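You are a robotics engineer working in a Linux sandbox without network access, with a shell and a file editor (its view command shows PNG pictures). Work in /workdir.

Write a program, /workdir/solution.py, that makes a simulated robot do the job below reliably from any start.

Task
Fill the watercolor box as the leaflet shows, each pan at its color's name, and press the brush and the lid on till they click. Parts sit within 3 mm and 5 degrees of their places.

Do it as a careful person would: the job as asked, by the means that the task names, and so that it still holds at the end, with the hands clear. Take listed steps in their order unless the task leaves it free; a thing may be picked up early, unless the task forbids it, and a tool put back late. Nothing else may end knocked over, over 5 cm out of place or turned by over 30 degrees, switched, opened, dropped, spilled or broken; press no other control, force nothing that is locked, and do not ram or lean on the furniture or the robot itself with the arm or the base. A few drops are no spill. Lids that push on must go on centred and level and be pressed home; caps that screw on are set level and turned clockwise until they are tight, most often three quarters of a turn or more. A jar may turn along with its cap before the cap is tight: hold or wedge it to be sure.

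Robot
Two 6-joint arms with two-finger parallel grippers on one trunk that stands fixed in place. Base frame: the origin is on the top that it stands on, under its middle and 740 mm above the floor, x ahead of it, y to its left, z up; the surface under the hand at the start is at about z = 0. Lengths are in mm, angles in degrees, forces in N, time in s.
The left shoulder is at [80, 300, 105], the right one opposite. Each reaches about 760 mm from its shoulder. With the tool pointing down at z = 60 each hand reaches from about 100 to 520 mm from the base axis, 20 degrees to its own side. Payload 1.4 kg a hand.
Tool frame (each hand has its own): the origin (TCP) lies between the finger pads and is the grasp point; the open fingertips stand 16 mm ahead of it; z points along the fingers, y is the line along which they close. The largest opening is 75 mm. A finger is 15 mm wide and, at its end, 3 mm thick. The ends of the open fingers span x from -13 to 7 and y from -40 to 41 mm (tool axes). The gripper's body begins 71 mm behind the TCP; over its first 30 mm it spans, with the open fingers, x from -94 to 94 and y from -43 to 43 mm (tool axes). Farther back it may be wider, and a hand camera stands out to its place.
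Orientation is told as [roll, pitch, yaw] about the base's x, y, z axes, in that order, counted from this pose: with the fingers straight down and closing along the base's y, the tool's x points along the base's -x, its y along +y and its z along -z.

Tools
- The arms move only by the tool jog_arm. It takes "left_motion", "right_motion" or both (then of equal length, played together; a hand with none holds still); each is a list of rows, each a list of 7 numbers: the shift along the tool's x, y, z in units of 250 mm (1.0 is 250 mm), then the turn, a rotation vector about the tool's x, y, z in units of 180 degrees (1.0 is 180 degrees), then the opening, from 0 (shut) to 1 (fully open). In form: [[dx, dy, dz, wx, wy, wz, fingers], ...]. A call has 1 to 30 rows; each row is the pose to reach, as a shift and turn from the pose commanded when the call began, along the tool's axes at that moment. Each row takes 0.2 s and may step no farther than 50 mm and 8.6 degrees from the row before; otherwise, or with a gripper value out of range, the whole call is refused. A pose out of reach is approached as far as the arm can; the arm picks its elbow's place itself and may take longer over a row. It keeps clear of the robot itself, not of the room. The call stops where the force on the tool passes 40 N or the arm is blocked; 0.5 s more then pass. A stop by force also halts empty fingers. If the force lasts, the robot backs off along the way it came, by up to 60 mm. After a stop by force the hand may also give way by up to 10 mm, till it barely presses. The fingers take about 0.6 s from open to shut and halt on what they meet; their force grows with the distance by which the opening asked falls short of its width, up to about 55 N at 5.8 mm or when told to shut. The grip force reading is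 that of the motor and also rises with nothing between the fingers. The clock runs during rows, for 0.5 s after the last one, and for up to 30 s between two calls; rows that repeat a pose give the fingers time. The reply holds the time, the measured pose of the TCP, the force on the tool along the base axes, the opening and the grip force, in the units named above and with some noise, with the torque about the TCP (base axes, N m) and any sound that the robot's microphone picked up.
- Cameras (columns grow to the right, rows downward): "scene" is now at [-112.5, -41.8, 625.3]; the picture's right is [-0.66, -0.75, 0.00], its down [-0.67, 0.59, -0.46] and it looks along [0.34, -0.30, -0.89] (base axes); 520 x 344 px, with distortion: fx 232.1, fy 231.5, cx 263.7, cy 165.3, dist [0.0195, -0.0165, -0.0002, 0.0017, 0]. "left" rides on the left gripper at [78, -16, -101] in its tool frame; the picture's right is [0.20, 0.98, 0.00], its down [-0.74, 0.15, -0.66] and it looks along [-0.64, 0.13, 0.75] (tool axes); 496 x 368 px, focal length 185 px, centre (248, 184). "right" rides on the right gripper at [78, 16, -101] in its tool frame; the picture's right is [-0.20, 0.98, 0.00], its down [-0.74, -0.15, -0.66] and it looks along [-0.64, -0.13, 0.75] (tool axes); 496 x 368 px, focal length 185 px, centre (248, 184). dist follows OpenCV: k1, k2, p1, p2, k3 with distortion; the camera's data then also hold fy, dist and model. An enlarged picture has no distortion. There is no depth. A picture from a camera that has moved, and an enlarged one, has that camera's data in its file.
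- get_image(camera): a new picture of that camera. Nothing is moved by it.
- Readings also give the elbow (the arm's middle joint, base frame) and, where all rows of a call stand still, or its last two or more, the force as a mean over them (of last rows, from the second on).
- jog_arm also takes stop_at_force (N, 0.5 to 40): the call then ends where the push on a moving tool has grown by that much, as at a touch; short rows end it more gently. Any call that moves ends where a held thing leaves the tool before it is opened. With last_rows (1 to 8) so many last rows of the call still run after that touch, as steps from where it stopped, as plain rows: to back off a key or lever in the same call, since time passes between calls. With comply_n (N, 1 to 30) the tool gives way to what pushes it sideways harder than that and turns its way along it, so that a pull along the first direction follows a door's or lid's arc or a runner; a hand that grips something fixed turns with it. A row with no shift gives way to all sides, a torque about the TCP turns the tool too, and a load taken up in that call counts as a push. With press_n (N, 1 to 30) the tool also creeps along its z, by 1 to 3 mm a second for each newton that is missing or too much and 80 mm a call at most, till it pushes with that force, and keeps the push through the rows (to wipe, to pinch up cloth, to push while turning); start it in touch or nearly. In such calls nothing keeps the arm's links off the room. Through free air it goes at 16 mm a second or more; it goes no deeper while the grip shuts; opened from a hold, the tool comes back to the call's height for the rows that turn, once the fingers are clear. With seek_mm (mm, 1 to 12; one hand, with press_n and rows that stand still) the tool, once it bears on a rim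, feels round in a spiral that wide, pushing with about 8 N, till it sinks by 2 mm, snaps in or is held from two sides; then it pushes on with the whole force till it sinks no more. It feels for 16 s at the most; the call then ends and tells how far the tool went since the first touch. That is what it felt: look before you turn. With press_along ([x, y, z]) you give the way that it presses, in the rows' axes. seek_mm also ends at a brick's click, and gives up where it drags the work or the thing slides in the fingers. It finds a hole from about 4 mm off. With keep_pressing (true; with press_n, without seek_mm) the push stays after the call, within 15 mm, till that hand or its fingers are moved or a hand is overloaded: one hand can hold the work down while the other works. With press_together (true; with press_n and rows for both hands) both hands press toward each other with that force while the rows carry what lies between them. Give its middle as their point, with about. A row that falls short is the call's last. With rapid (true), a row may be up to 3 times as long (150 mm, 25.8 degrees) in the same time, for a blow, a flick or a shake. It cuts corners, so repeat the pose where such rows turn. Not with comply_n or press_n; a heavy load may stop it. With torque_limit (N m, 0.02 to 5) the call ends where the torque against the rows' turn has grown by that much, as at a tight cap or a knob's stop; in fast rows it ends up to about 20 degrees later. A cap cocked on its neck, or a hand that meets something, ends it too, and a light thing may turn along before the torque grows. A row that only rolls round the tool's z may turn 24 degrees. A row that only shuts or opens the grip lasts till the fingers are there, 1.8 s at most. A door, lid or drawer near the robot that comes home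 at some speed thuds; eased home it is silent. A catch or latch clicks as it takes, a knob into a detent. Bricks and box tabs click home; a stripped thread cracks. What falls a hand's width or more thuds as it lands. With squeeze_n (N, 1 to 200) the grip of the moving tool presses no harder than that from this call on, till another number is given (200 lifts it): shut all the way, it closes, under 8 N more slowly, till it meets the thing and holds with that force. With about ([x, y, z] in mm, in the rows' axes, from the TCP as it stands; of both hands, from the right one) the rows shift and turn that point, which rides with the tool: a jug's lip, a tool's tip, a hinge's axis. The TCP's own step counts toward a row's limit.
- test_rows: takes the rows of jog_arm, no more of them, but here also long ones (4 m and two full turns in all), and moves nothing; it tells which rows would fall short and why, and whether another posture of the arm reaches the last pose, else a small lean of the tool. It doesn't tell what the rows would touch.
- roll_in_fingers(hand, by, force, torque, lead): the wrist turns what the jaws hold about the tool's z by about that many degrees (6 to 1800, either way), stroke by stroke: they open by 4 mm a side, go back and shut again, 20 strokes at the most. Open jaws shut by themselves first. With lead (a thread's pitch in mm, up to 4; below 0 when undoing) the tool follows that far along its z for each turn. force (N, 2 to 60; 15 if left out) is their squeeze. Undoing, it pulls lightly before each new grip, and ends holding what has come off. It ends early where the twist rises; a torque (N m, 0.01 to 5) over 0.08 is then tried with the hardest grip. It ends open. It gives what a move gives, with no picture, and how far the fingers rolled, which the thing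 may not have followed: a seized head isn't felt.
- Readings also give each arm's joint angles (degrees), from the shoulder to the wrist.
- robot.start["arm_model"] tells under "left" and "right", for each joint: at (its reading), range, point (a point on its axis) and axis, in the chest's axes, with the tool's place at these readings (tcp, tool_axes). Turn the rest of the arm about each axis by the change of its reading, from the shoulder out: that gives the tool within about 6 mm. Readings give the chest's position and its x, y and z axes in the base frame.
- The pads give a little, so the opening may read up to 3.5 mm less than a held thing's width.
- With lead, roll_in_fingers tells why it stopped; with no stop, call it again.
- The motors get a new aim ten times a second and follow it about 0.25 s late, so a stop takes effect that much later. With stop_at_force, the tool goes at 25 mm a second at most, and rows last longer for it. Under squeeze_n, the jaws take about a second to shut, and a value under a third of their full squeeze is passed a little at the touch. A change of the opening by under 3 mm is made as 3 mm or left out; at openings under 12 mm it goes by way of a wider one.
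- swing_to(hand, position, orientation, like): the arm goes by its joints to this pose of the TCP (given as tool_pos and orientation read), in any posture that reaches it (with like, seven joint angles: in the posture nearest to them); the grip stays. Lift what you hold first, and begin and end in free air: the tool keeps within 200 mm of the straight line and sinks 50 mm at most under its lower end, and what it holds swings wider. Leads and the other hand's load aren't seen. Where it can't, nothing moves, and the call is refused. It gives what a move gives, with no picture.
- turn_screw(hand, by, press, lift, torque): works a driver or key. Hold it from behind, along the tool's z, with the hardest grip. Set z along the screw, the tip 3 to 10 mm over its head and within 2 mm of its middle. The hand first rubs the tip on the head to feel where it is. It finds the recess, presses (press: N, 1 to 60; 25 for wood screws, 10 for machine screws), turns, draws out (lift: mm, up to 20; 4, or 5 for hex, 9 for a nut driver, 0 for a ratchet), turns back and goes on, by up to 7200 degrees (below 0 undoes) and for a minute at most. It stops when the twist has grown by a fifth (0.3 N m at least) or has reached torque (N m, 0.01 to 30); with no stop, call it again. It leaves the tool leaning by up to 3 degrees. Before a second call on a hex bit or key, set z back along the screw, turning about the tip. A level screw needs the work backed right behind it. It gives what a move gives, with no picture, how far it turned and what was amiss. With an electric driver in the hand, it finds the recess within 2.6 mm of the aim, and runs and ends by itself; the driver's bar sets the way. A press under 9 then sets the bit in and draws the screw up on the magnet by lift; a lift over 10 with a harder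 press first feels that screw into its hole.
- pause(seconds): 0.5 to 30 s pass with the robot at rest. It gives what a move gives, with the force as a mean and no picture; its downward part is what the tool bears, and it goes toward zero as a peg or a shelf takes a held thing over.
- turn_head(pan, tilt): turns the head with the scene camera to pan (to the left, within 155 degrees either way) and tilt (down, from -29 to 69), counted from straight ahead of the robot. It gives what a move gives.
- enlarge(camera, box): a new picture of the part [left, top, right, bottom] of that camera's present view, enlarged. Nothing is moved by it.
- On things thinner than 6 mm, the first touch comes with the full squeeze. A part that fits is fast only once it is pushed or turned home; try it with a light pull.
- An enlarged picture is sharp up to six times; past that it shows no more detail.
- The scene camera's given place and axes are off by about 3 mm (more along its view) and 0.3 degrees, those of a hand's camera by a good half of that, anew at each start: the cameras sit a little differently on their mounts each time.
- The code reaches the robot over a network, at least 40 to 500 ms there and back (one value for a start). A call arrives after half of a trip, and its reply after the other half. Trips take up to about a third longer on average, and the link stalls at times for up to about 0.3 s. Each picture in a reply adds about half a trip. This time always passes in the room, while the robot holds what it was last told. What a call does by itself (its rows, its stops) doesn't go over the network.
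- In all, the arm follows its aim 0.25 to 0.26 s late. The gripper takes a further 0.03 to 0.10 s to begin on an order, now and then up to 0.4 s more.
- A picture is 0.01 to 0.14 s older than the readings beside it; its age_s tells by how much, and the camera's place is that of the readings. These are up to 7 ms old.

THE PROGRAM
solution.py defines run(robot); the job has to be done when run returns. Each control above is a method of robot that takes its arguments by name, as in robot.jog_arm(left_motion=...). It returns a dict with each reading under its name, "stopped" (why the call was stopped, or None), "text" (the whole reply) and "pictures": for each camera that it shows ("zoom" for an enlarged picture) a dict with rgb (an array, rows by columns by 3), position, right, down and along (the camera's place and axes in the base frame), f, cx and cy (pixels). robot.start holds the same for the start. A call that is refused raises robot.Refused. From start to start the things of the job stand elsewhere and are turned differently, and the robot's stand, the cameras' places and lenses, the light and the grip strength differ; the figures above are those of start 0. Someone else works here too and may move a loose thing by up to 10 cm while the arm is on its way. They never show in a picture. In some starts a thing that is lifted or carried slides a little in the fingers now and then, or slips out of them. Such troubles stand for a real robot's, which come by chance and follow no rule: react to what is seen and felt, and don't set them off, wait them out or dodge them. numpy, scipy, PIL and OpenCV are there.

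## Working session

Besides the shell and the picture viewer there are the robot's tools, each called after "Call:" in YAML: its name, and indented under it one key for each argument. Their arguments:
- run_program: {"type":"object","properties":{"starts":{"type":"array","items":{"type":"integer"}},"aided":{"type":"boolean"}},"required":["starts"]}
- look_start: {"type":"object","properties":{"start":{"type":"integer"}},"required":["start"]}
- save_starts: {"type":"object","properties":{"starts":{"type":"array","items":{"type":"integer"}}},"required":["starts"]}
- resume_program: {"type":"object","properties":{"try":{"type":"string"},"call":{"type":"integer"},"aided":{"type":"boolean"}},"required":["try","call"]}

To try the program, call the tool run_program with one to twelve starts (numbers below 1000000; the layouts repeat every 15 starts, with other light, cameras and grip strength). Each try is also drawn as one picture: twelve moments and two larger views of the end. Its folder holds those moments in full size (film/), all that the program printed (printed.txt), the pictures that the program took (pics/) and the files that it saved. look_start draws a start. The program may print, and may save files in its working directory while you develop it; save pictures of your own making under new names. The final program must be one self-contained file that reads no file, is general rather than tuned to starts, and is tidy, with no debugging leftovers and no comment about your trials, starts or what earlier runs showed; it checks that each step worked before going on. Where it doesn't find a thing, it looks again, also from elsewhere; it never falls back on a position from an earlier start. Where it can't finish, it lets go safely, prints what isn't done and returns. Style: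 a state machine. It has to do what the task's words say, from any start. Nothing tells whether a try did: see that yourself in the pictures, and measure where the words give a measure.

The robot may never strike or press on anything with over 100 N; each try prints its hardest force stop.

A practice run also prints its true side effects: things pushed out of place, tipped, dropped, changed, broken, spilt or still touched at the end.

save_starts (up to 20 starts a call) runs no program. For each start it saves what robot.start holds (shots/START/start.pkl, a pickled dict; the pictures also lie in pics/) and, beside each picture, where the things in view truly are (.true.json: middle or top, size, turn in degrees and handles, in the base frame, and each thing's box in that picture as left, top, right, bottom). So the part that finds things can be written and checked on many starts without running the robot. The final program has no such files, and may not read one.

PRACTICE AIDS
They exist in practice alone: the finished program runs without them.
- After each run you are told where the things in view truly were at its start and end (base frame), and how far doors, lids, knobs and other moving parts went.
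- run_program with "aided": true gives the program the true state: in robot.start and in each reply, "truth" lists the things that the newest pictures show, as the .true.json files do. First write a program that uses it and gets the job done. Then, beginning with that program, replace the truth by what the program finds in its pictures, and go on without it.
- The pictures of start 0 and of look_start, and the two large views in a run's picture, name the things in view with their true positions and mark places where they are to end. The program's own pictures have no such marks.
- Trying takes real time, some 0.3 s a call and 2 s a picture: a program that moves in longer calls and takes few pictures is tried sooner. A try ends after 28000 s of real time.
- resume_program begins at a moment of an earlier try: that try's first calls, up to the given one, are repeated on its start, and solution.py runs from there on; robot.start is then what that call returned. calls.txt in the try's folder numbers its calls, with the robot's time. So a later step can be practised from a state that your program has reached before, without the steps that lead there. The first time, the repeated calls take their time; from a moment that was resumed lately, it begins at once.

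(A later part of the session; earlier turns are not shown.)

Call:
run_program:
  starts: [45,46,47,63,49,65,51,52,53,54,58,57]
  aided: true

```text
start 45: the program ran to its end; ended at 637 s after 443 calls; force stops 0; side effects: none; picture: runs/045_start45/film.png
truly, at the start (base frame, mm): watercolor tray middle [293.0, -309.0, 14.0], turned -90.0 degrees; yellow paint pan middle [185.0, 10.0, 7.0], turned -116.0 degrees; orange paint pan middle [109.0, -27.0, 7.0], turned -58.0 degrees; red paint pan middle [260.0, -6.0, 7.0], turned 47.0 degrees; pink paint pan middle [267.0, 71.0, 7.0], turned 133.0 degrees; purple paint pan middle [109.0, 43.0, 7.0], turned 160.0 degrees; blue paint pan middle [439.0, -116.0, 7.0], turned -81.0 degrees; teal paint pan middle [318.0, -84.0, 7.0], turned -160.0 degrees; green paint pan middle [189.0, -204.0, 7.0], turned 171.0 degrees; brown paint pan middle [224.0, -95.0, 7.0], turned 74.0 degrees; black paint pan middle [372.0, -134.0, 7.0], turned -128.0 degrees; amber vial middle [147.0, -271.0, 15.0], turned 74.0 degrees; steel water cup middle [432.0, -270.0, 14.0], turned -76.0 degrees; square mixing dish middle [419.0, 50.0, 9.0], turned -57.0 degrees; travel brush middle [430.0, -419.0, 17.0], turned -75.0 degrees; clear lid middle [208.0, -689.0, 30.0], turned 37.0 degrees
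truly, at the end (base frame, mm): watercolor tray middle [293.0, -308.0, 14.0], turned -90.0 degrees; yellow paint pan middle [323.0, -207.0, 15.0], turned 90.0 degrees; orange paint pan middle [323.0, -235.0, 15.0], turned -90.0 degrees; red paint pan middle [323.0, -265.0, 15.0], turned 90.0 degrees; pink paint pan middle [323.0, -294.0, 15.0], turned 90.0 degrees; purple paint pan middle [324.0, -322.0, 15.0], turned -90.0 degrees; blue paint pan middle [262.0, -207.0, 15.0], turned 91.0 degrees; teal paint pan middle [261.0, -236.0, 15.0], turned 90.0 degrees; green paint pan middle [261.0, -265.0, 15.0], turned -90.0 degrees; brown paint pan middle [261.0, -294.0, 15.0], turned -90.0 degrees; black paint pan middle [261.0, -322.0, 15.0], turned -90.0 degrees; amber vial middle [327.0, -362.0, 23.0], turned 149.0 degrees; steel water cup middle [323.0, -407.0, 22.0], turned -105.0 degrees; square mixing dish middle [263.0, -404.0, 17.0], turned -90.0 degrees; travel brush middle [292.0, -272.0, 23.0], turned -90.0 degrees; clear lid middle [293.0, -308.0, 38.0], turned 90.0 degrees
The box is filled and closed.
real 1293 sim 636

start 46: the program ran to its end; ended at 655 s after 555 calls; force stops 0; side effects: none; picture: runs/045_start46/film.png
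truly, at the start (base frame, mm): watercolor tray middle [533.0, 147.0, 14.0], turned -15.0 degrees; yellow paint pan middle [248.0, 9.0, 7.0], turned 32.0 degrees; orange paint pan middle [467.0, -32.0, 7.0], turned 101.0 degrees; red paint pan middle [98.0, 9.0, 7.0], turned 53.0 degrees; pink paint pan middle [295.0, -72.0, 7.0], turned -159.0 degrees; purple paint pan middle [327.0, -157.0, 7.0], turned 27.0 degrees; blue paint pan middle [213.0, 189.0, 7.0], turned 10.0 degrees; teal paint pan middle [263.0, 118.0, 7.0], turned 28.0 degrees; green paint pan middle [298.0, 66.0, 7.0], turned -28.0 degrees; brown paint pan middle [368.0, 61.0, 7.0], turned 154.0 degrees; black paint pan middle [135.0, 199.0, 7.0], turned -26.0 degrees; amber vial middle [526.0, 386.0, 15.0], turned 61.0 degrees; steel water cup middle [292.0, 225.0, 14.0], turned -165.0 degrees; square mixing dish middle [109.0, 130.0, 9.0], turned -3.0 degrees; travel brush middle [385.0, 310.0, 17.0], turned 68.0 degrees; clear lid middle [697.0, 395.0, 30.0], turned 143.0 degrees
truly, at the end (base frame, mm): watercolor tray middle [258.0, -51.0, 14.0], turned -13.0 degrees; yellow paint pan middle [165.0, 2.0, 15.0], turned -13.0 degrees; orange paint pan middle [193.0, -4.0, 15.0], turned 167.0 degrees; red paint pan middle [221.0, -11.0, 15.0], turned 167.0 degrees; pink paint pan middle [250.0, -17.0, 15.0], turned 167.0 degrees; purple paint pan middle [278.0, -23.0, 15.0], turned -13.0 degrees; blue paint pan middle [151.0, -59.0, 15.0], turned -13.0 degrees; teal paint pan middle [179.0, -65.0, 15.0], turned 167.0 degrees; green paint pan middle [208.0, -72.0, 15.0], turned -12.0 degrees; brown paint pan middle [237.0, -78.0, 15.0], turned 167.0 degrees; black paint pan middle [264.0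, -84.0, 15.0], turned -13.0 degrees; amber vial middle [317.0, -28.0, 23.0], turned 35.0 degrees; steel water cup middle [361.0, -42.0, 22.0], turned -58.0 degrees; square mixing dish middle [345.0, -101.0, 17.0], turned -102.0 degrees; travel brush middle [222.0, -43.0, 23.0], turned -13.0 degrees; clear lid middle [258.0, -51.0, 38.0], turned 168.0 degrees
purple: it is not where it was
The box is filled and closed.
real 1441 sim 655

start 47: the program ran to its end; ended at 639 s after 511 calls; force stops 0; side effects: none; picture: runs/045_start47/film.png
truly, at the start (base frame, mm): watercolor tray middle [485.0, -132.0, 14.0], turned -109.0 degrees; yellow paint pan middle [235.0, -24.0, 7.0], turned -7.0 degrees; orange paint pan middle [328.0, -46.0, 7.0], turned 171.0 degrees; red paint pan middle [123.0, -8.0, 7.0], turned -13.0 degrees; pink paint pan middle [208.0, 88.0, 7.0], turned 2.0 degrees; purple paint pan middle [89.0, -90.0, 7.0], turned -86.0 degrees; blue paint pan middle [436.0, 77.0, 7.0], turned -9.0 degrees; teal paint pan middle [338.0, 113.0, 7.0], turned -14.0 degrees; green paint pan middle [338.0, 41.0, 7.0], turned -179.0 degrees; brown paint pan middle [282.0, -152.0, 7.0], turned -16.0 degrees; black paint pan middle [183.0, -22.0, 7.0], turned -10.0 degrees; amber vial middle [199.0, 209.0, 15.0], turned -163.0 degrees; steel water cup middle [435.0, 134.0, 14.0], turned 83.0 degrees; square mixing dish middle [250.0, 278.0, 9.0], turned 98.0 degrees; travel brush middle [566.0, 114.0, 17.0], turned 23.0 degrees; clear lid middle [796.0, -121.0, 30.0], turned 50.0 degrees
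truly, at the end (base frame, mm): watercolor tray middle [242.0, -12.0, 14.0], turned -113.0 degrees; yellow paint pan middle [311.0, 70.0, 15.0], turned 67.0 degrees; orange paint pan middle [299.0, 43.0, 15.0], turned 67.0 degrees; red paint pan middle [288.0, 16.0, 15.0], turned 67.0 degrees; pink paint pan middle [277.0, -10.0, 15.0], turned -113.0 degrees; purple paint pan middle [266.0, -37.0, 15.0], turned -113.0 degrees; blue paint pan middle [254.0, 94.0, 15.0], turned 67.0 degrees; teal paint pan middle [242.0, 67.0, 15.0], turned -113.0 degrees; green paint pan middle [231.0, 41.0, 15.0], turned -113.0 degrees; brown paint pan middle [220.0, 14.0, 15.0], turned -113.0 degrees; black paint pan middle [208.0, -13.0, 15.0], turned -113.0 degrees; amber vial middle [254.0, -74.0, 23.0], turned 129.0 degrees; steel water cup middle [233.0, -115.0, 22.0], turned 31.0 degrees; square mixing dish middle [178.0, -88.0, 17.0], turned -23.0 degrees; travel brush middle [256.0, 22.0, 23.0], turned -113.0 degrees; clear lid middle [242.0, -12.0, 38.0], turned 67.0 degrees
The box is filled and closed.
real 1420 sim 639

start 63: the program ran to its end; ended at 537 s after 431 calls; force stops 0; side effects: none; picture: runs/045_start63/film.png
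truly, at the start (base frame, mm): watercolor tray middle [239.0, -251.0, 14.0], turned -84.0 degrees; yellow paint pan middle [277.0, 25.0, 7.0], turned -158.0 degrees; orange paint pan middle [199.0, -62.0, 7.0], turned 176.0 degrees; red paint pan middle [385.0, 115.0, 7.0], turned 82.0 degrees; pink paint pan middle [109.0, 100.0, 7.0], turned -164.0 degrees; purple paint pan middle [171.0, 134.0, 7.0], turned -14.0 degrees; blue paint pan middle [435.0, -63.0, 7.0], turned -100.0 degrees; teal paint pan middle [336.0, -9.0, 7.0], turned -88.0 degrees; green paint pan middle [267.0, -58.0, 7.0], turned -100.0 degrees; brown paint pan middle [38.0, -114.0, 7.0], turned 83.0 degrees; black paint pan middle [420.0, 2.0, 7.0], turned 151.0 degrees; amber vial middle [92.0, -52.0, 15.0], turned -75.0 degrees; steel water cup middle [414.0, -133.0, 14.0], turned 164.0 degrees; square mixing dish middle [483.0, 35.0, 9.0], turned 108.0 degrees; travel brush middle [404.0, -401.0, 17.0], turned -84.0 degrees; clear lid middle [253.0, -592.0, 30.0], turned 90.0 degrees
truly, at the end (base frame, mm): watercolor tray middle [239.0, -251.0, 14.0], turned -84.0 degrees; yellow paint pan middle [257.0, -146.0, 15.0], turned 96.0 degrees; orange paint pan middle [261.0, -174.0, 15.0], turned 96.0 degrees; red paint pan middle [265.0, -203.0, 15.0], turned 97.0 degrees; pink paint pan middle [268.0, -232.0, 15.0], turned 96.0 degrees; purple paint pan middle [271.0, -262.0, 15.0], turned 97.0 degrees; blue paint pan middle [196.0, -153.0, 15.0], turned -84.0 degrees; teal paint pan middle [200.0, -182.0, 15.0], turned -84.0 degrees; green paint pan middle [202.0, -211.0, 15.0], turned -84.0 degrees; brown paint pan middle [206.0, -239.0, 15.0], turned 96.0 degrees; black paint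 pan middle [209.0, -268.0, 15.0], turned 97.0 degrees; amber vial middle [279.0, -299.0, 23.0], turned 7.0 degrees; steel water cup middle [280.0, -345.0, 22.0], turned 141.0 degrees; square mixing dish middle [219.0, -350.0, 17.0], turned 6.0 degrees; travel brush middle [235.0, -215.0, 23.0], turned -84.0 degrees; clear lid middle [239.0, -251.0, 38.0], turned -84.0 degrees
The box is filled and closed.
real 1187 sim 536

start 49: the program ran to its end; ended at 664 s after 578 calls; force stops 0; side effects: none; picture: runs/045_start49/film.png
truly, at the start (base frame, mm): watercolor tray middle [503.0, -43.0, 14.0], turned 3.0 degrees; yellow paint pan middle [261.0, 21.0, 7.0], turned 17.0 degrees; orange paint pan middle [255.0, -67.0, 7.0], turned -18.0 degrees; red paint pan middle [92.0, 121.0, 7.0], turned -107.0 degrees; pink paint pan middle [166.0, 50.0, 7.0], turned 99.0 degrees; purple paint pan middle [213.0, -175.0, 7.0], turned 117.0 degrees; blue paint pan middle [377.0, 112.0, 7.0], turned -41.0 degrees; teal paint pan middle [298.0, 92.0, 7.0], turned 89.0 degrees; green paint pan middle [321.0, -53.0, 7.0], turned -34.0 degrees; brown paint pan middle [334.0, -215.0, 7.0], turned -112.0 degrees; black paint pan middle [316.0, 41.0, 7.0], turned -18.0 degrees; amber vial middle [285.0, 137.0, 15.0], turned 15.0 degrees; steel water cup middle [420.0, -163.0, 14.0], turned -75.0 degrees; square mixing dish middle [105.0, -48.0, 9.0], turned 77.0 degrees; travel brush middle [605.0, 118.0, 17.0], turned -29.0 degrees; clear lid middle [785.0, -20.0, 30.0], turned 83.0 degrees
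truly, at the end (base frame, mm): watercolor tray middle [296.0, -34.0, 14.0], turned 4.0 degrees; yellow paint pan middle [192.0, -10.0, 15.0], turned 4.0 degrees; orange paint pan middle [221.0, -8.0, 15.0], turned 4.0 degrees; red paint pan middle [250.0, -6.0, 15.0], turned -176.0 degrees; pink paint pan middle [279.0, -4.0, 15.0], turned 4.0 degrees; purple paint pan middle [308.0, -2.0, 15.0], turned 4.0 degrees; blue paint pan middle [196.0, -71.0, 15.0], turned 4.0 degrees; teal paint pan middle [225.0, -69.0, 15.0], turned -176.0 degrees; green paint pan middle [254.0, -68.0, 15.0], turned 4.0 degrees; brown paint pan middle [284.0, -65.0, 15.0], turned -176.0 degrees; black paint pan middle [313.0, -63.0, 15.0], turned 4.0 degrees; amber vial middle [347.0, 5.0, 23.0], turned -56.0 degrees; steel water cup middle [393.0, 4.0, 22.0], turned 154.0 degrees; square mixing dish middle [395.0, -56.0, 17.0], turned 94.0 degrees; travel brush middle [260.0, -36.0, 23.0], turned 4.0 degrees; clear lid middle [296.0, -34.0, 38.0], turned 4.0 degrees
orange: the tray does not show
The box is filled and closed.
real 1447 sim 664

start 65: the program ran to its end; ended at 659 s after 494 calls; force stops 0; side effects: none; picture: runs/045_start65/film.png
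truly, at the start (base frame, mm): watercolor tray middle [211.0, 64.0, 14.0], turned -158.0 degrees; yellow paint pan middle [339.0, 223.0, 7.0], turned -7.0 degrees; orange paint pan middle [218.0, 371.0, 7.0], turned 156.0 degrees; red paint pan middle [308.0, 387.0, 7.0], turned 105.0 degrees; pink paint pan middle [261.0, 457.0, 7.0], turned 29.0 degrees; blue paint pan middle [316.0, 323.0, 7.0], turned -86.0 degrees; teal paint pan middle [423.0, 301.0, 7.0], turned 67.0 degrees; green paint pan middle [270.0, 261.0, 7.0], turned -51.0 degrees; brown paint pan middle [127.0, 225.0, 7.0], turned -71.0 degrees; black paint pan middle [413.0, 368.0, 7.0], turned -86.0 degrees; amber vial middle [468.0, 375.0, 15.0], turned 102.0 degrees; steel water cup middle [377.0, 487.0, 14.0], turned 119.0 degrees; square mixing dish middle [437.0, 168.0, 9.0], turned -157.0 degrees; travel brush middle [449.0, 35.0, 17.0], turned -92.0 degrees; clear lid middle [255.0, -251.0, 30.0], turned 86.0 degrees; wine can middle [510.0, -475.0, 48.0], turned 90.0 degrees
truly, at the end (base frame, mm): watercolor tray middle [211.0, 64.0, 14.0], turned -158.0 degrees; yellow paint pan middle [317.0, 74.0, 15.0], turned -158.0 degrees; orange paint pan middle [290.0, 63.0, 15.0], turned 22.0 degrees; red paint pan middle [264.0, 52.0, 15.0], turned 22.0 degrees; pink paint pan middle [236.0, 41.0, 15.0], turned -158.0 degrees; purple paint pan middle [210.0, 30.0, 15.0], turned 22.0 degrees; blue paint pan middle [293.0, 131.0, 15.0], turned 22.0 degrees; teal paint pan middle [266.0, 120.0, 15.0], turned 22.0 degrees; green paint pan middle [240.0, 110.0, 15.0], turned 22.0 degrees; brown paint pan middle [213.0, 99.0, 15.0], turned -157.0 degrees; black paint pan middle [186.0,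 88.0, 15.0], turned -158.0 degrees; amber vial middle [174.0, 12.0, 23.0], turned -11.0 degrees; steel water cup middle [130.0, -2.0, 22.0], turned 7.0 degrees; square mixing dish middle [110.0, 56.0, 17.0], turned -68.0 degrees; travel brush middle [244.0, 78.0, 23.0], turned -158.0 degrees; clear lid middle [211.0, 64.0, 38.0], turned 22.0 degrees
orange: it is not where it was
purple: the fingers did not get down beside it
The box is filled and closed.
real 1342 sim 658

start 51: the program ran to its end; ended at 596 s after 510 calls; force stops 0; side effects: none; picture: runs/045_start51/film.png
truly, at the start (base frame, mm): watercolor tray middle [508.0, -145.0, 14.0], turned 74.0 degrees; yellow paint pan middle [254.0, 7.0, 7.0], turned -137.0 degrees; orange paint pan middle [243.0, -83.0, 7.0], turned -20.0 degrees; red paint pan middle [167.0, 90.0, 7.0], turned 95.0 degrees; pink paint pan middle [92.0, 24.0, 7.0], turned 81.0 degrees; purple paint pan middle [242.0, -137.0, 7.0], turned 76.0 degrees; blue paint pan middle [343.0, 133.0, 7.0], turned -59.0 degrees; teal paint pan middle [340.0, 66.0, 7.0], turned -6.0 degrees; green paint pan middle [346.0, -34.0, 7.0], turned -20.0 degrees; brown paint pan middle [317.0, -138.0, 7.0], turned -63.0 degrees; black paint pan middle [193.0, 17.0, 7.0], turned 10.0 degrees; amber vial middle [182.0, -144.0, 15.0], turned -66.0 degrees; steel water cup middle [409.0, 110.0, 14.0], turned -33.0 degrees; square mixing dish middle [239.0, 149.0, 9.0], turned 10.0 degrees; travel brush middle [534.0, 63.0, 17.0], turned 1.0 degrees; clear lid middle [785.0, -134.0, 30.0], turned -142.0 degrees
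truly, at the end (base frame, mm): watercolor tray middle [232.0, -25.0, 14.0], turned 74.0 degrees; yellow paint pan middle [174.0, -115.0, 15.0], turned -106.0 degrees; orange paint pan middle [182.0, -87.0, 15.0], turned -106.0 degrees; red paint pan middle [189.0, -59.0, 15.0], turned -106.0 degrees; pink paint pan middle [198.0, -31.0, 15.0], turned 74.0 degrees; purple paint pan middle [206.0, -3.0, 15.0], turned 74.0 degrees; blue paint pan middle [234.0, -131.0, 15.0], turned 74.0 degrees; teal paint pan middle [242.0, -104.0, 15.0], turned -106.0 degrees; green paint pan middle [250.0, -76.0, 15.0], turned -106.0 degrees; brown paint pan middle [258.0, -48.0, 15.0], turned -106.0 degrees; black paint pan middle [266.0, -21.0, 15.0], turned 74.0 degrees; amber vial middle [213.0, 35.0, 23.0], turned -112.0 degrees; steel water cup middle [230.0, 79.0, 22.0], turned -65.0 degrees; square mixing dish middle [288.0, 58.0, 17.0], turned 164.0 degrees; travel brush middle [222.0, -60.0, 23.0], turned 74.0 degrees; clear lid middle [232.0, -25.0, 38.0], turned -106.0 degrees
The box is filled and closed.
real 1287 sim 596

start 52: the program ran to its end; ended at 737 s after 556 calls; force stops 0; side effects: none; picture: runs/045_start52/film.png
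truly, at the start (base frame, mm): watercolor tray middle [523.0, -121.0, 14.0], turned 143.0 degrees; yellow paint pan middle [376.0, 64.0, 7.0], turned 63.0 degrees; orange paint pan middle [234.0, -151.0, 7.0], turned -157.0 degrees; red paint pan middle [167.0, 48.0, 7.0], turned -19.0 degrees; pink paint pan middle [103.0, -20.0, 7.0], turned -11.0 degrees; purple paint pan middle [179.0, -262.0, 7.0], turned -75.0 degrees; blue paint pan middle [347.0, 121.0, 7.0], turned 167.0 degrees; teal paint pan middle [219.0, 57.0, 7.0], turned -28.0 degrees; green paint pan middle [313.0, 46.0, 7.0], turned -6.0 degrees; brown paint pan middle [341.0, -29.0, 7.0], turned 95.0 degrees; black paint pan middle [208.0, -20.0, 7.0], turned -34.0 degrees; amber vial middle [273.0, -14.0, 15.0], turned -178.0 degrees; steel water cup middle [464.0, 87.0, 14.0], turned 91.0 degrees; square mixing dish middle [267.0, 239.0, 9.0], turned -10.0 degrees; travel brush middle [576.0, 102.0, 17.0], turned -30.0 degrees; clear lid middle [776.0, 21.0, 30.0], turned 86.0 degrees
truly, at the end (base frame, mm): watercolor tray middle [231.0, -15.0, 14.0], turned 148.0 degrees; yellow paint pan middle [300.0, -96.0, 15.0], turned -32.0 degrees; orange paint pan middle [276.0, -80.0, 15.0], turned 148.0 degrees; red paint pan middle [251.0, -64.0, 15.0], turned 148.0 degrees; pink paint pan middle [227.0, -48.0, 15.0], turned -32.0 degrees; purple paint pan middle [203.0, -33.0, 15.0], turned 148.0 degrees; blue paint pan middle [334.0, -43.0, 15.0], turned 148.0 degrees; teal paint pan middle [309.0, -28.0, 15.0], turned -32.0 degrees; green paint pan middle [285.0, -12.0, 15.0], turned -32.0 degrees; brown paint pan middle [260.0, 3.0, 15.0], turned 148.0 degrees; black paint pan middle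 [236.0, 19.0, 15.0], turned 148.0 degrees; amber vial middle [168.0, -16.0, 23.0], turned 121.0 degrees; steel water cup middle [131.0, 12.0, 22.0], turned 70.0 degrees; square mixing dish middle [167.0, 62.0, 17.0], turned -32.0 degrees; travel brush middle [262.0, -34.0, 23.0], turned 148.0 degrees; clear lid middle [231.0, -15.0, 38.0], turned -32.0 degrees
purple: it is not where it was
The box is filled and closed.
real 1532 sim 737

start 53: the program ran to its end; ended at 658 s after 434 calls; force stops 0; side effects: none; picture: runs/045_start53/film.png
truly, at the start (base frame, mm): watercolor tray middle [284.0, -302.0, 14.0], turned -91.0 degrees; yellow paint pan middle [282.0, -38.0, 7.0], turned -173.0 degrees; orange paint pan middle [116.0, -61.0, 7.0], turned -113.0 degrees; red paint pan middle [384.0, 5.0, 7.0], turned 74.0 degrees; pink paint pan middle [342.0, 120.0, 7.0], turned 10.0 degrees; purple paint pan middle [227.0, 53.0, 7.0], turned -161.0 degrees; blue paint pan middle [444.0, -85.0, 7.0], turned -96.0 degrees; teal paint pan middle [374.0, -101.0, 7.0], turned -77.0 degrees; green paint pan middle [279.0, -131.0, 7.0], turned -105.0 degrees; brown paint pan middle [112.0, -154.0, 7.0], turned 110.0 degrees; black paint pan middle [400.0, -162.0, 7.0], turned -107.0 degrees; amber vial middle [326.0, -489.0, 15.0], turned 83.0 degrees; steel water cup middle [458.0, 15.0, 14.0], turned -119.0 degrees; square mixing dish middle [133.0, -243.0, 9.0], turned -96.0 degrees; travel brush middle [444.0, -300.0, 17.0], turned -91.0 degrees; clear lid middle [286.0, -628.0, 30.0], turned -6.0 degrees
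truly, at the end (base frame, mm): watercolor tray middle [284.0, -302.0, 14.0], turned -91.0 degrees; yellow paint pan middle [317.0, -201.0, 15.0], turned 90.0 degrees; orange paint pan middle [316.0, -230.0, 15.0], turned -91.0 degrees; red paint pan middle [316.0, -259.0, 15.0], turned -90.0 degrees; pink paint pan middle [315.0, -288.0, 15.0], turned -91.0 degrees; purple paint pan middle [316.0, -317.0, 15.0], turned -91.0 degrees; blue paint pan middle [255.0, -200.0, 15.0], turned 89.0 degrees; teal paint pan middle [254.0, -229.0, 15.0], turned -91.0 degrees; green paint pan middle [254.0, -258.0, 15.0], turned 89.0 degrees; brown paint pan middle [254.0, -287.0, 15.0], turned 89.0 degrees; black paint pan middle [253.0, -316.0, 15.0], turned -91.0 degrees; amber vial middle [318.0, -356.0, 23.0], turned -143.0 degrees; steel water cup middle [314.0, -401.0, 22.0], turned -149.0 degrees; square mixing dish middle [253.0, -398.0, 17.0], turned 0.0 degrees; travel brush middle [285.0, -266.0, 23.0], turned -91.0 degrees; clear lid middle [284.0, -302.0, 38.0], turned 89.0 degrees
The box is filled and closed.
real 1370 sim 658

start 54: the program ran to its end; ended at 568 s after 457 calls; force stops 0; side effects: none; picture: runs/045_start54/film.png
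truly, at the start (base frame, mm): watercolor tray middle [210.0, -241.0, 14.0], turned -88.0 degrees; yellow paint pan middle [244.0, 15.0, 7.0], turned -124.0 degrees; orange paint pan middle [169.0, 24.0, 7.0], turned -56.0 degrees; red paint pan middle [435.0, 24.0, 7.0], turned -122.0 degrees; pink paint pan middle [249.0, 74.0, 7.0], turned -44.0 degrees; purple paint pan middle [145.0, 89.0, 7.0], turned -150.0 degrees; blue paint pan middle [283.0, -70.0, 7.0], turned -2.0 degrees; teal paint pan middle [351.0, -123.0, 7.0], turned 132.0 degrees; green paint pan middle [215.0, -53.0, 7.0], turned 173.0 degrees; brown paint pan middle [79.0, -165.0, 7.0], turned -25.0 degrees; black paint pan middle [332.0, -41.0, 7.0], turned -67.0 degrees; amber vial middle [353.0, -325.0, 15.0], turned 171.0 degrees; steel water cup middle [43.0, -94.0, 14.0], turned 170.0 degrees; square mixing dish middle [251.0, 169.0, 9.0], turned -1.0 degrees; travel brush middle [398.0, -221.0, 17.0], turned -87.0 degrees; clear lid middle [309.0, -590.0, 30.0], turned 179.0 degrees
truly, at the end (base frame, mm): watercolor tray middle [210.0, -241.0, 14.0], turned -88.0 degrees; yellow paint pan middle [237.0, -138.0, 15.0], turned -88.0 degrees; orange paint pan middle [238.0, -167.0, 15.0], turned -88.0 degrees; red paint pan middle [240.0, -196.0, 15.0], turned -88.0 degrees; pink paint pan middle [240.0, -226.0, 15.0], turned -88.0 degrees; purple paint pan middle [242.0, -255.0, 15.0], turned -88.0 degrees; blue paint pan middle [175.0, -140.0, 15.0], turned 92.0 degrees; teal paint pan middle [177.0, -169.0, 15.0], turned 92.0 degrees; green paint pan middle [178.0, -198.0, 15.0], turned -88.0 degrees; brown paint pan middle [179.0, -227.0, 15.0], turned -88.0 degrees; black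 paint pan middle [179.0, -256.0, 15.0], turned -88.0 degrees; amber vial middle [247.0, -293.0, 23.0], turned -81.0 degrees; steel water cup middle [244.0, -339.0, 22.0], turned 130.0 degrees; square mixing dish middle [182.0, -338.0, 17.0], turned -178.0 degrees; travel brush middle [209.0, -205.0, 23.0], turned -88.0 degrees; clear lid middle [210.0, -241.0, 38.0], turned -88.0 degrees
lid: it is not where it was
The box is filled and closed.
real 1244 sim 568

start 58: the program ran to its end; ended at 558 s after 441 calls; force stops 0; side effects: none; picture: runs/045_start58/film.png
truly, at the start (base frame, mm): watercolor tray middle [223.0, -343.0, 14.0], turned 99.0 degrees; yellow paint pan middle [285.0, -143.0, 7.0], turned -101.0 degrees; orange paint pan middle [123.0, 8.0, 7.0], turned 72.0 degrees; red paint pan middle [380.0, 98.0, 7.0], turned -22.0 degrees; pink paint pan middle [389.0, 33.0, 7.0], turned 15.0 degrees; purple paint pan middle [270.0, 25.0, 7.0], turned 6.0 degrees; blue paint pan middle [362.0, -78.0, 7.0], turned -109.0 degrees; teal paint pan middle [405.0, -212.0, 7.0], turned 32.0 degrees; green paint pan middle [293.0, -72.0, 7.0], turned 80.0 degrees; brown paint pan middle [218.0, -71.0, 7.0], turned -53.0 degrees; black paint pan middle [435.0, -128.0, 7.0], turned 59.0 degrees; amber vial middle [571.0, -21.0, 15.0], turned 174.0 degrees; steel water cup middle [141.0, -82.0, 14.0], turned -33.0 degrees; square mixing dish middle [514.0, -54.0, 9.0], turned 27.0 degrees; travel brush middle [384.0, -419.0, 17.0], turned -118.0 degrees; clear lid middle [331.0, -677.0, 30.0], turned 178.0 degrees
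truly, at the end (base frame, mm): watercolor tray middle [223.0, -342.0, 14.0], turned 99.0 degrees; yellow paint pan middle [207.0, -448.0, 15.0], turned 99.0 degrees; orange paint pan middle [203.0, -419.0, 15.0], turned 99.0 degrees; red paint pan middle [199.0, -390.0, 15.0], turned 99.0 degrees; pink paint pan middle [194.0, -362.0, 15.0], turned 99.0 degrees; purple paint pan middle [190.0, -334.0, 15.0], turned -81.0 degrees; blue paint pan middle [269.0, -439.0, 15.0], turned 99.0 degrees; teal paint pan middle [264.0, -410.0, 15.0], turned 99.0 degrees; green paint pan middle [260.0, -381.0, 15.0], turned -81.0 degrees; brown paint pan middle [255.0, -353.0, 15.0], turned -81.0 degrees; black paint pan middle [251.0, -324.0, 15.0], turned -81.0 degrees; amber vial middle [180.0, -295.0, 23.0], turned 79.0 degrees; steel water cup middle [177.0, -249.0, 22.0], turned -54.0 degrees; square mixing dish middle [238.0, -243.0, 17.0], turned -82.0 degrees; travel brush middle [228.0, -378.0, 23.0], turned 99.0 degrees; clear lid middle [223.0, -342.0, 38.0], turned 98.0 degrees
The box is filled and closed.
real 1209 sim 558

start 57: the program ran to its end; ended at 559 s after 455 calls; force stops 0; side effects: none; picture: runs/045_start57/film.png
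truly, at the start (base frame, mm): watercolor tray middle [274.0, -252.0, 14.0], turned -93.0 degrees; yellow paint pan middle [249.0, 75.0, 7.0], turned -119.0 degrees; orange paint pan middle [89.0, 44.0, 7.0], turned 13.0 degrees; red paint pan middle [344.0, 92.0, 7.0], turned -77.0 degrees; pink paint pan middle [210.0, 210.0, 7.0], turned 99.0 degrees; purple paint pan middle [196.0, 117.0, 7.0], turned -15.0 degrees; blue paint pan middle [443.0, -91.0, 7.0], turned -7.0 degrees; teal paint pan middle [282.0, -71.0, 7.0], turned -155.0 degrees; green paint pan middle [369.0, -58.0, 7.0], turned -48.0 degrees; brown paint pan middle [152.0, 8.0, 7.0], turned 172.0 degrees; black paint pan middle [301.0, 10.0, 7.0], turned 116.0 degrees; amber vial middle [456.0, -342.0, 15.0], turned -127.0 degrees; steel water cup middle [411.0, -183.0, 14.0], turned 24.0 degrees; square mixing dish middle [443.0, 195.0, 9.0], turned -9.0 degrees; travel brush middle [388.0, -330.0, 17.0], turned -90.0 degrees; clear lid middle [261.0, -568.0, 30.0], turned 177.0 degrees
truly, at the end (base frame, mm): watercolor tray middle [274.0, -252.0, 14.0], turned -93.0 degrees; yellow paint pan middle [310.0, -152.0, 15.0], turned -93.0 degrees; orange paint pan middle [309.0, -181.0, 15.0], turned -93.0 degrees; red paint pan middle [307.0, -209.0, 15.0], turned -93.0 degrees; pink paint pan middle [306.0, -238.0, 15.0], turned -93.0 degrees; purple paint pan middle [305.0, -267.0, 15.0], turned -93.0 degrees; blue paint pan middle [248.0, -148.0, 15.0], turned 87.0 degrees; teal paint pan middle [247.0, -177.0, 15.0], turned -93.0 degrees; green paint pan middle [245.0, -207.0, 15.0], turned 87.0 degrees; brown paint pan middle [244.0, -235.0, 15.0], turned 87.0 degrees; black paint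 pan middle [243.0, -264.0, 15.0], turned 87.0 degrees; amber vial middle [307.0, -306.0, 23.0], turned -24.0 degrees; steel water cup middle [300.0, -352.0, 22.0], turned 101.0 degrees; square mixing dish middle [240.0, -346.0, 17.0], turned 177.0 degrees; travel brush middle [276.0, -216.0, 23.0], turned -93.0 degrees; clear lid middle [274.0, -252.0, 38.0], turned -93.0 degrees
dish: it is not where it was
The box is filled and closed.
real 1227 sim 559
```

```bash
cd /workdir; ls runs/045_start46 runs/045_start46/film | head -40; cat runs/045_start46/printed.txt; grep -h "!!" runs/045_*/log.txt
```

```text
runs/045_start46:
calls.txt
data.pkl
film
film.png
log.txt
pics
printed.txt
solution.py
states.pkl

runs/045_start46/film:
00_0s.png
01_76s.png
02_93s.png
03_120s.png
04_153s.png
05_196s.png
06_230s.png
07_290s.png
08_362s.png
09_446s.png
10_525s.png
11_655s.png
purple: it is not where it was
The box is filled and closed.
real 1441 sim 655
 443   636 !! The box is filled and closed.
 144   185 !! purple: it is not where it was
 555   655 !! The box is filled and closed.
 511   639 !! The box is filled and closed.
  40    97 !! orange: the tray does not show
 578   664 !! The box is filled and closed.
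 510   596 !! The box is filled and closed.
 154   204 !! purple: it is not where it was
 556   737 !! The box is filled and closed.
 434   658 !! The box is filled and closed.
 399   493 !! lid: it is not where it was
 457   568 !! The box is filled and closed.
 331   422 !! dish: it is not where it was
 455   559 !! The box is filled and closed.
 441   558 !! The box is filled and closed.
 431   536 !! The box is filled and closed.
  67   147 !! orange: it is not where it was
 191   298 !! purple: the fingers did not get down beside it
 494   658 !! The box is filled and closed.
```

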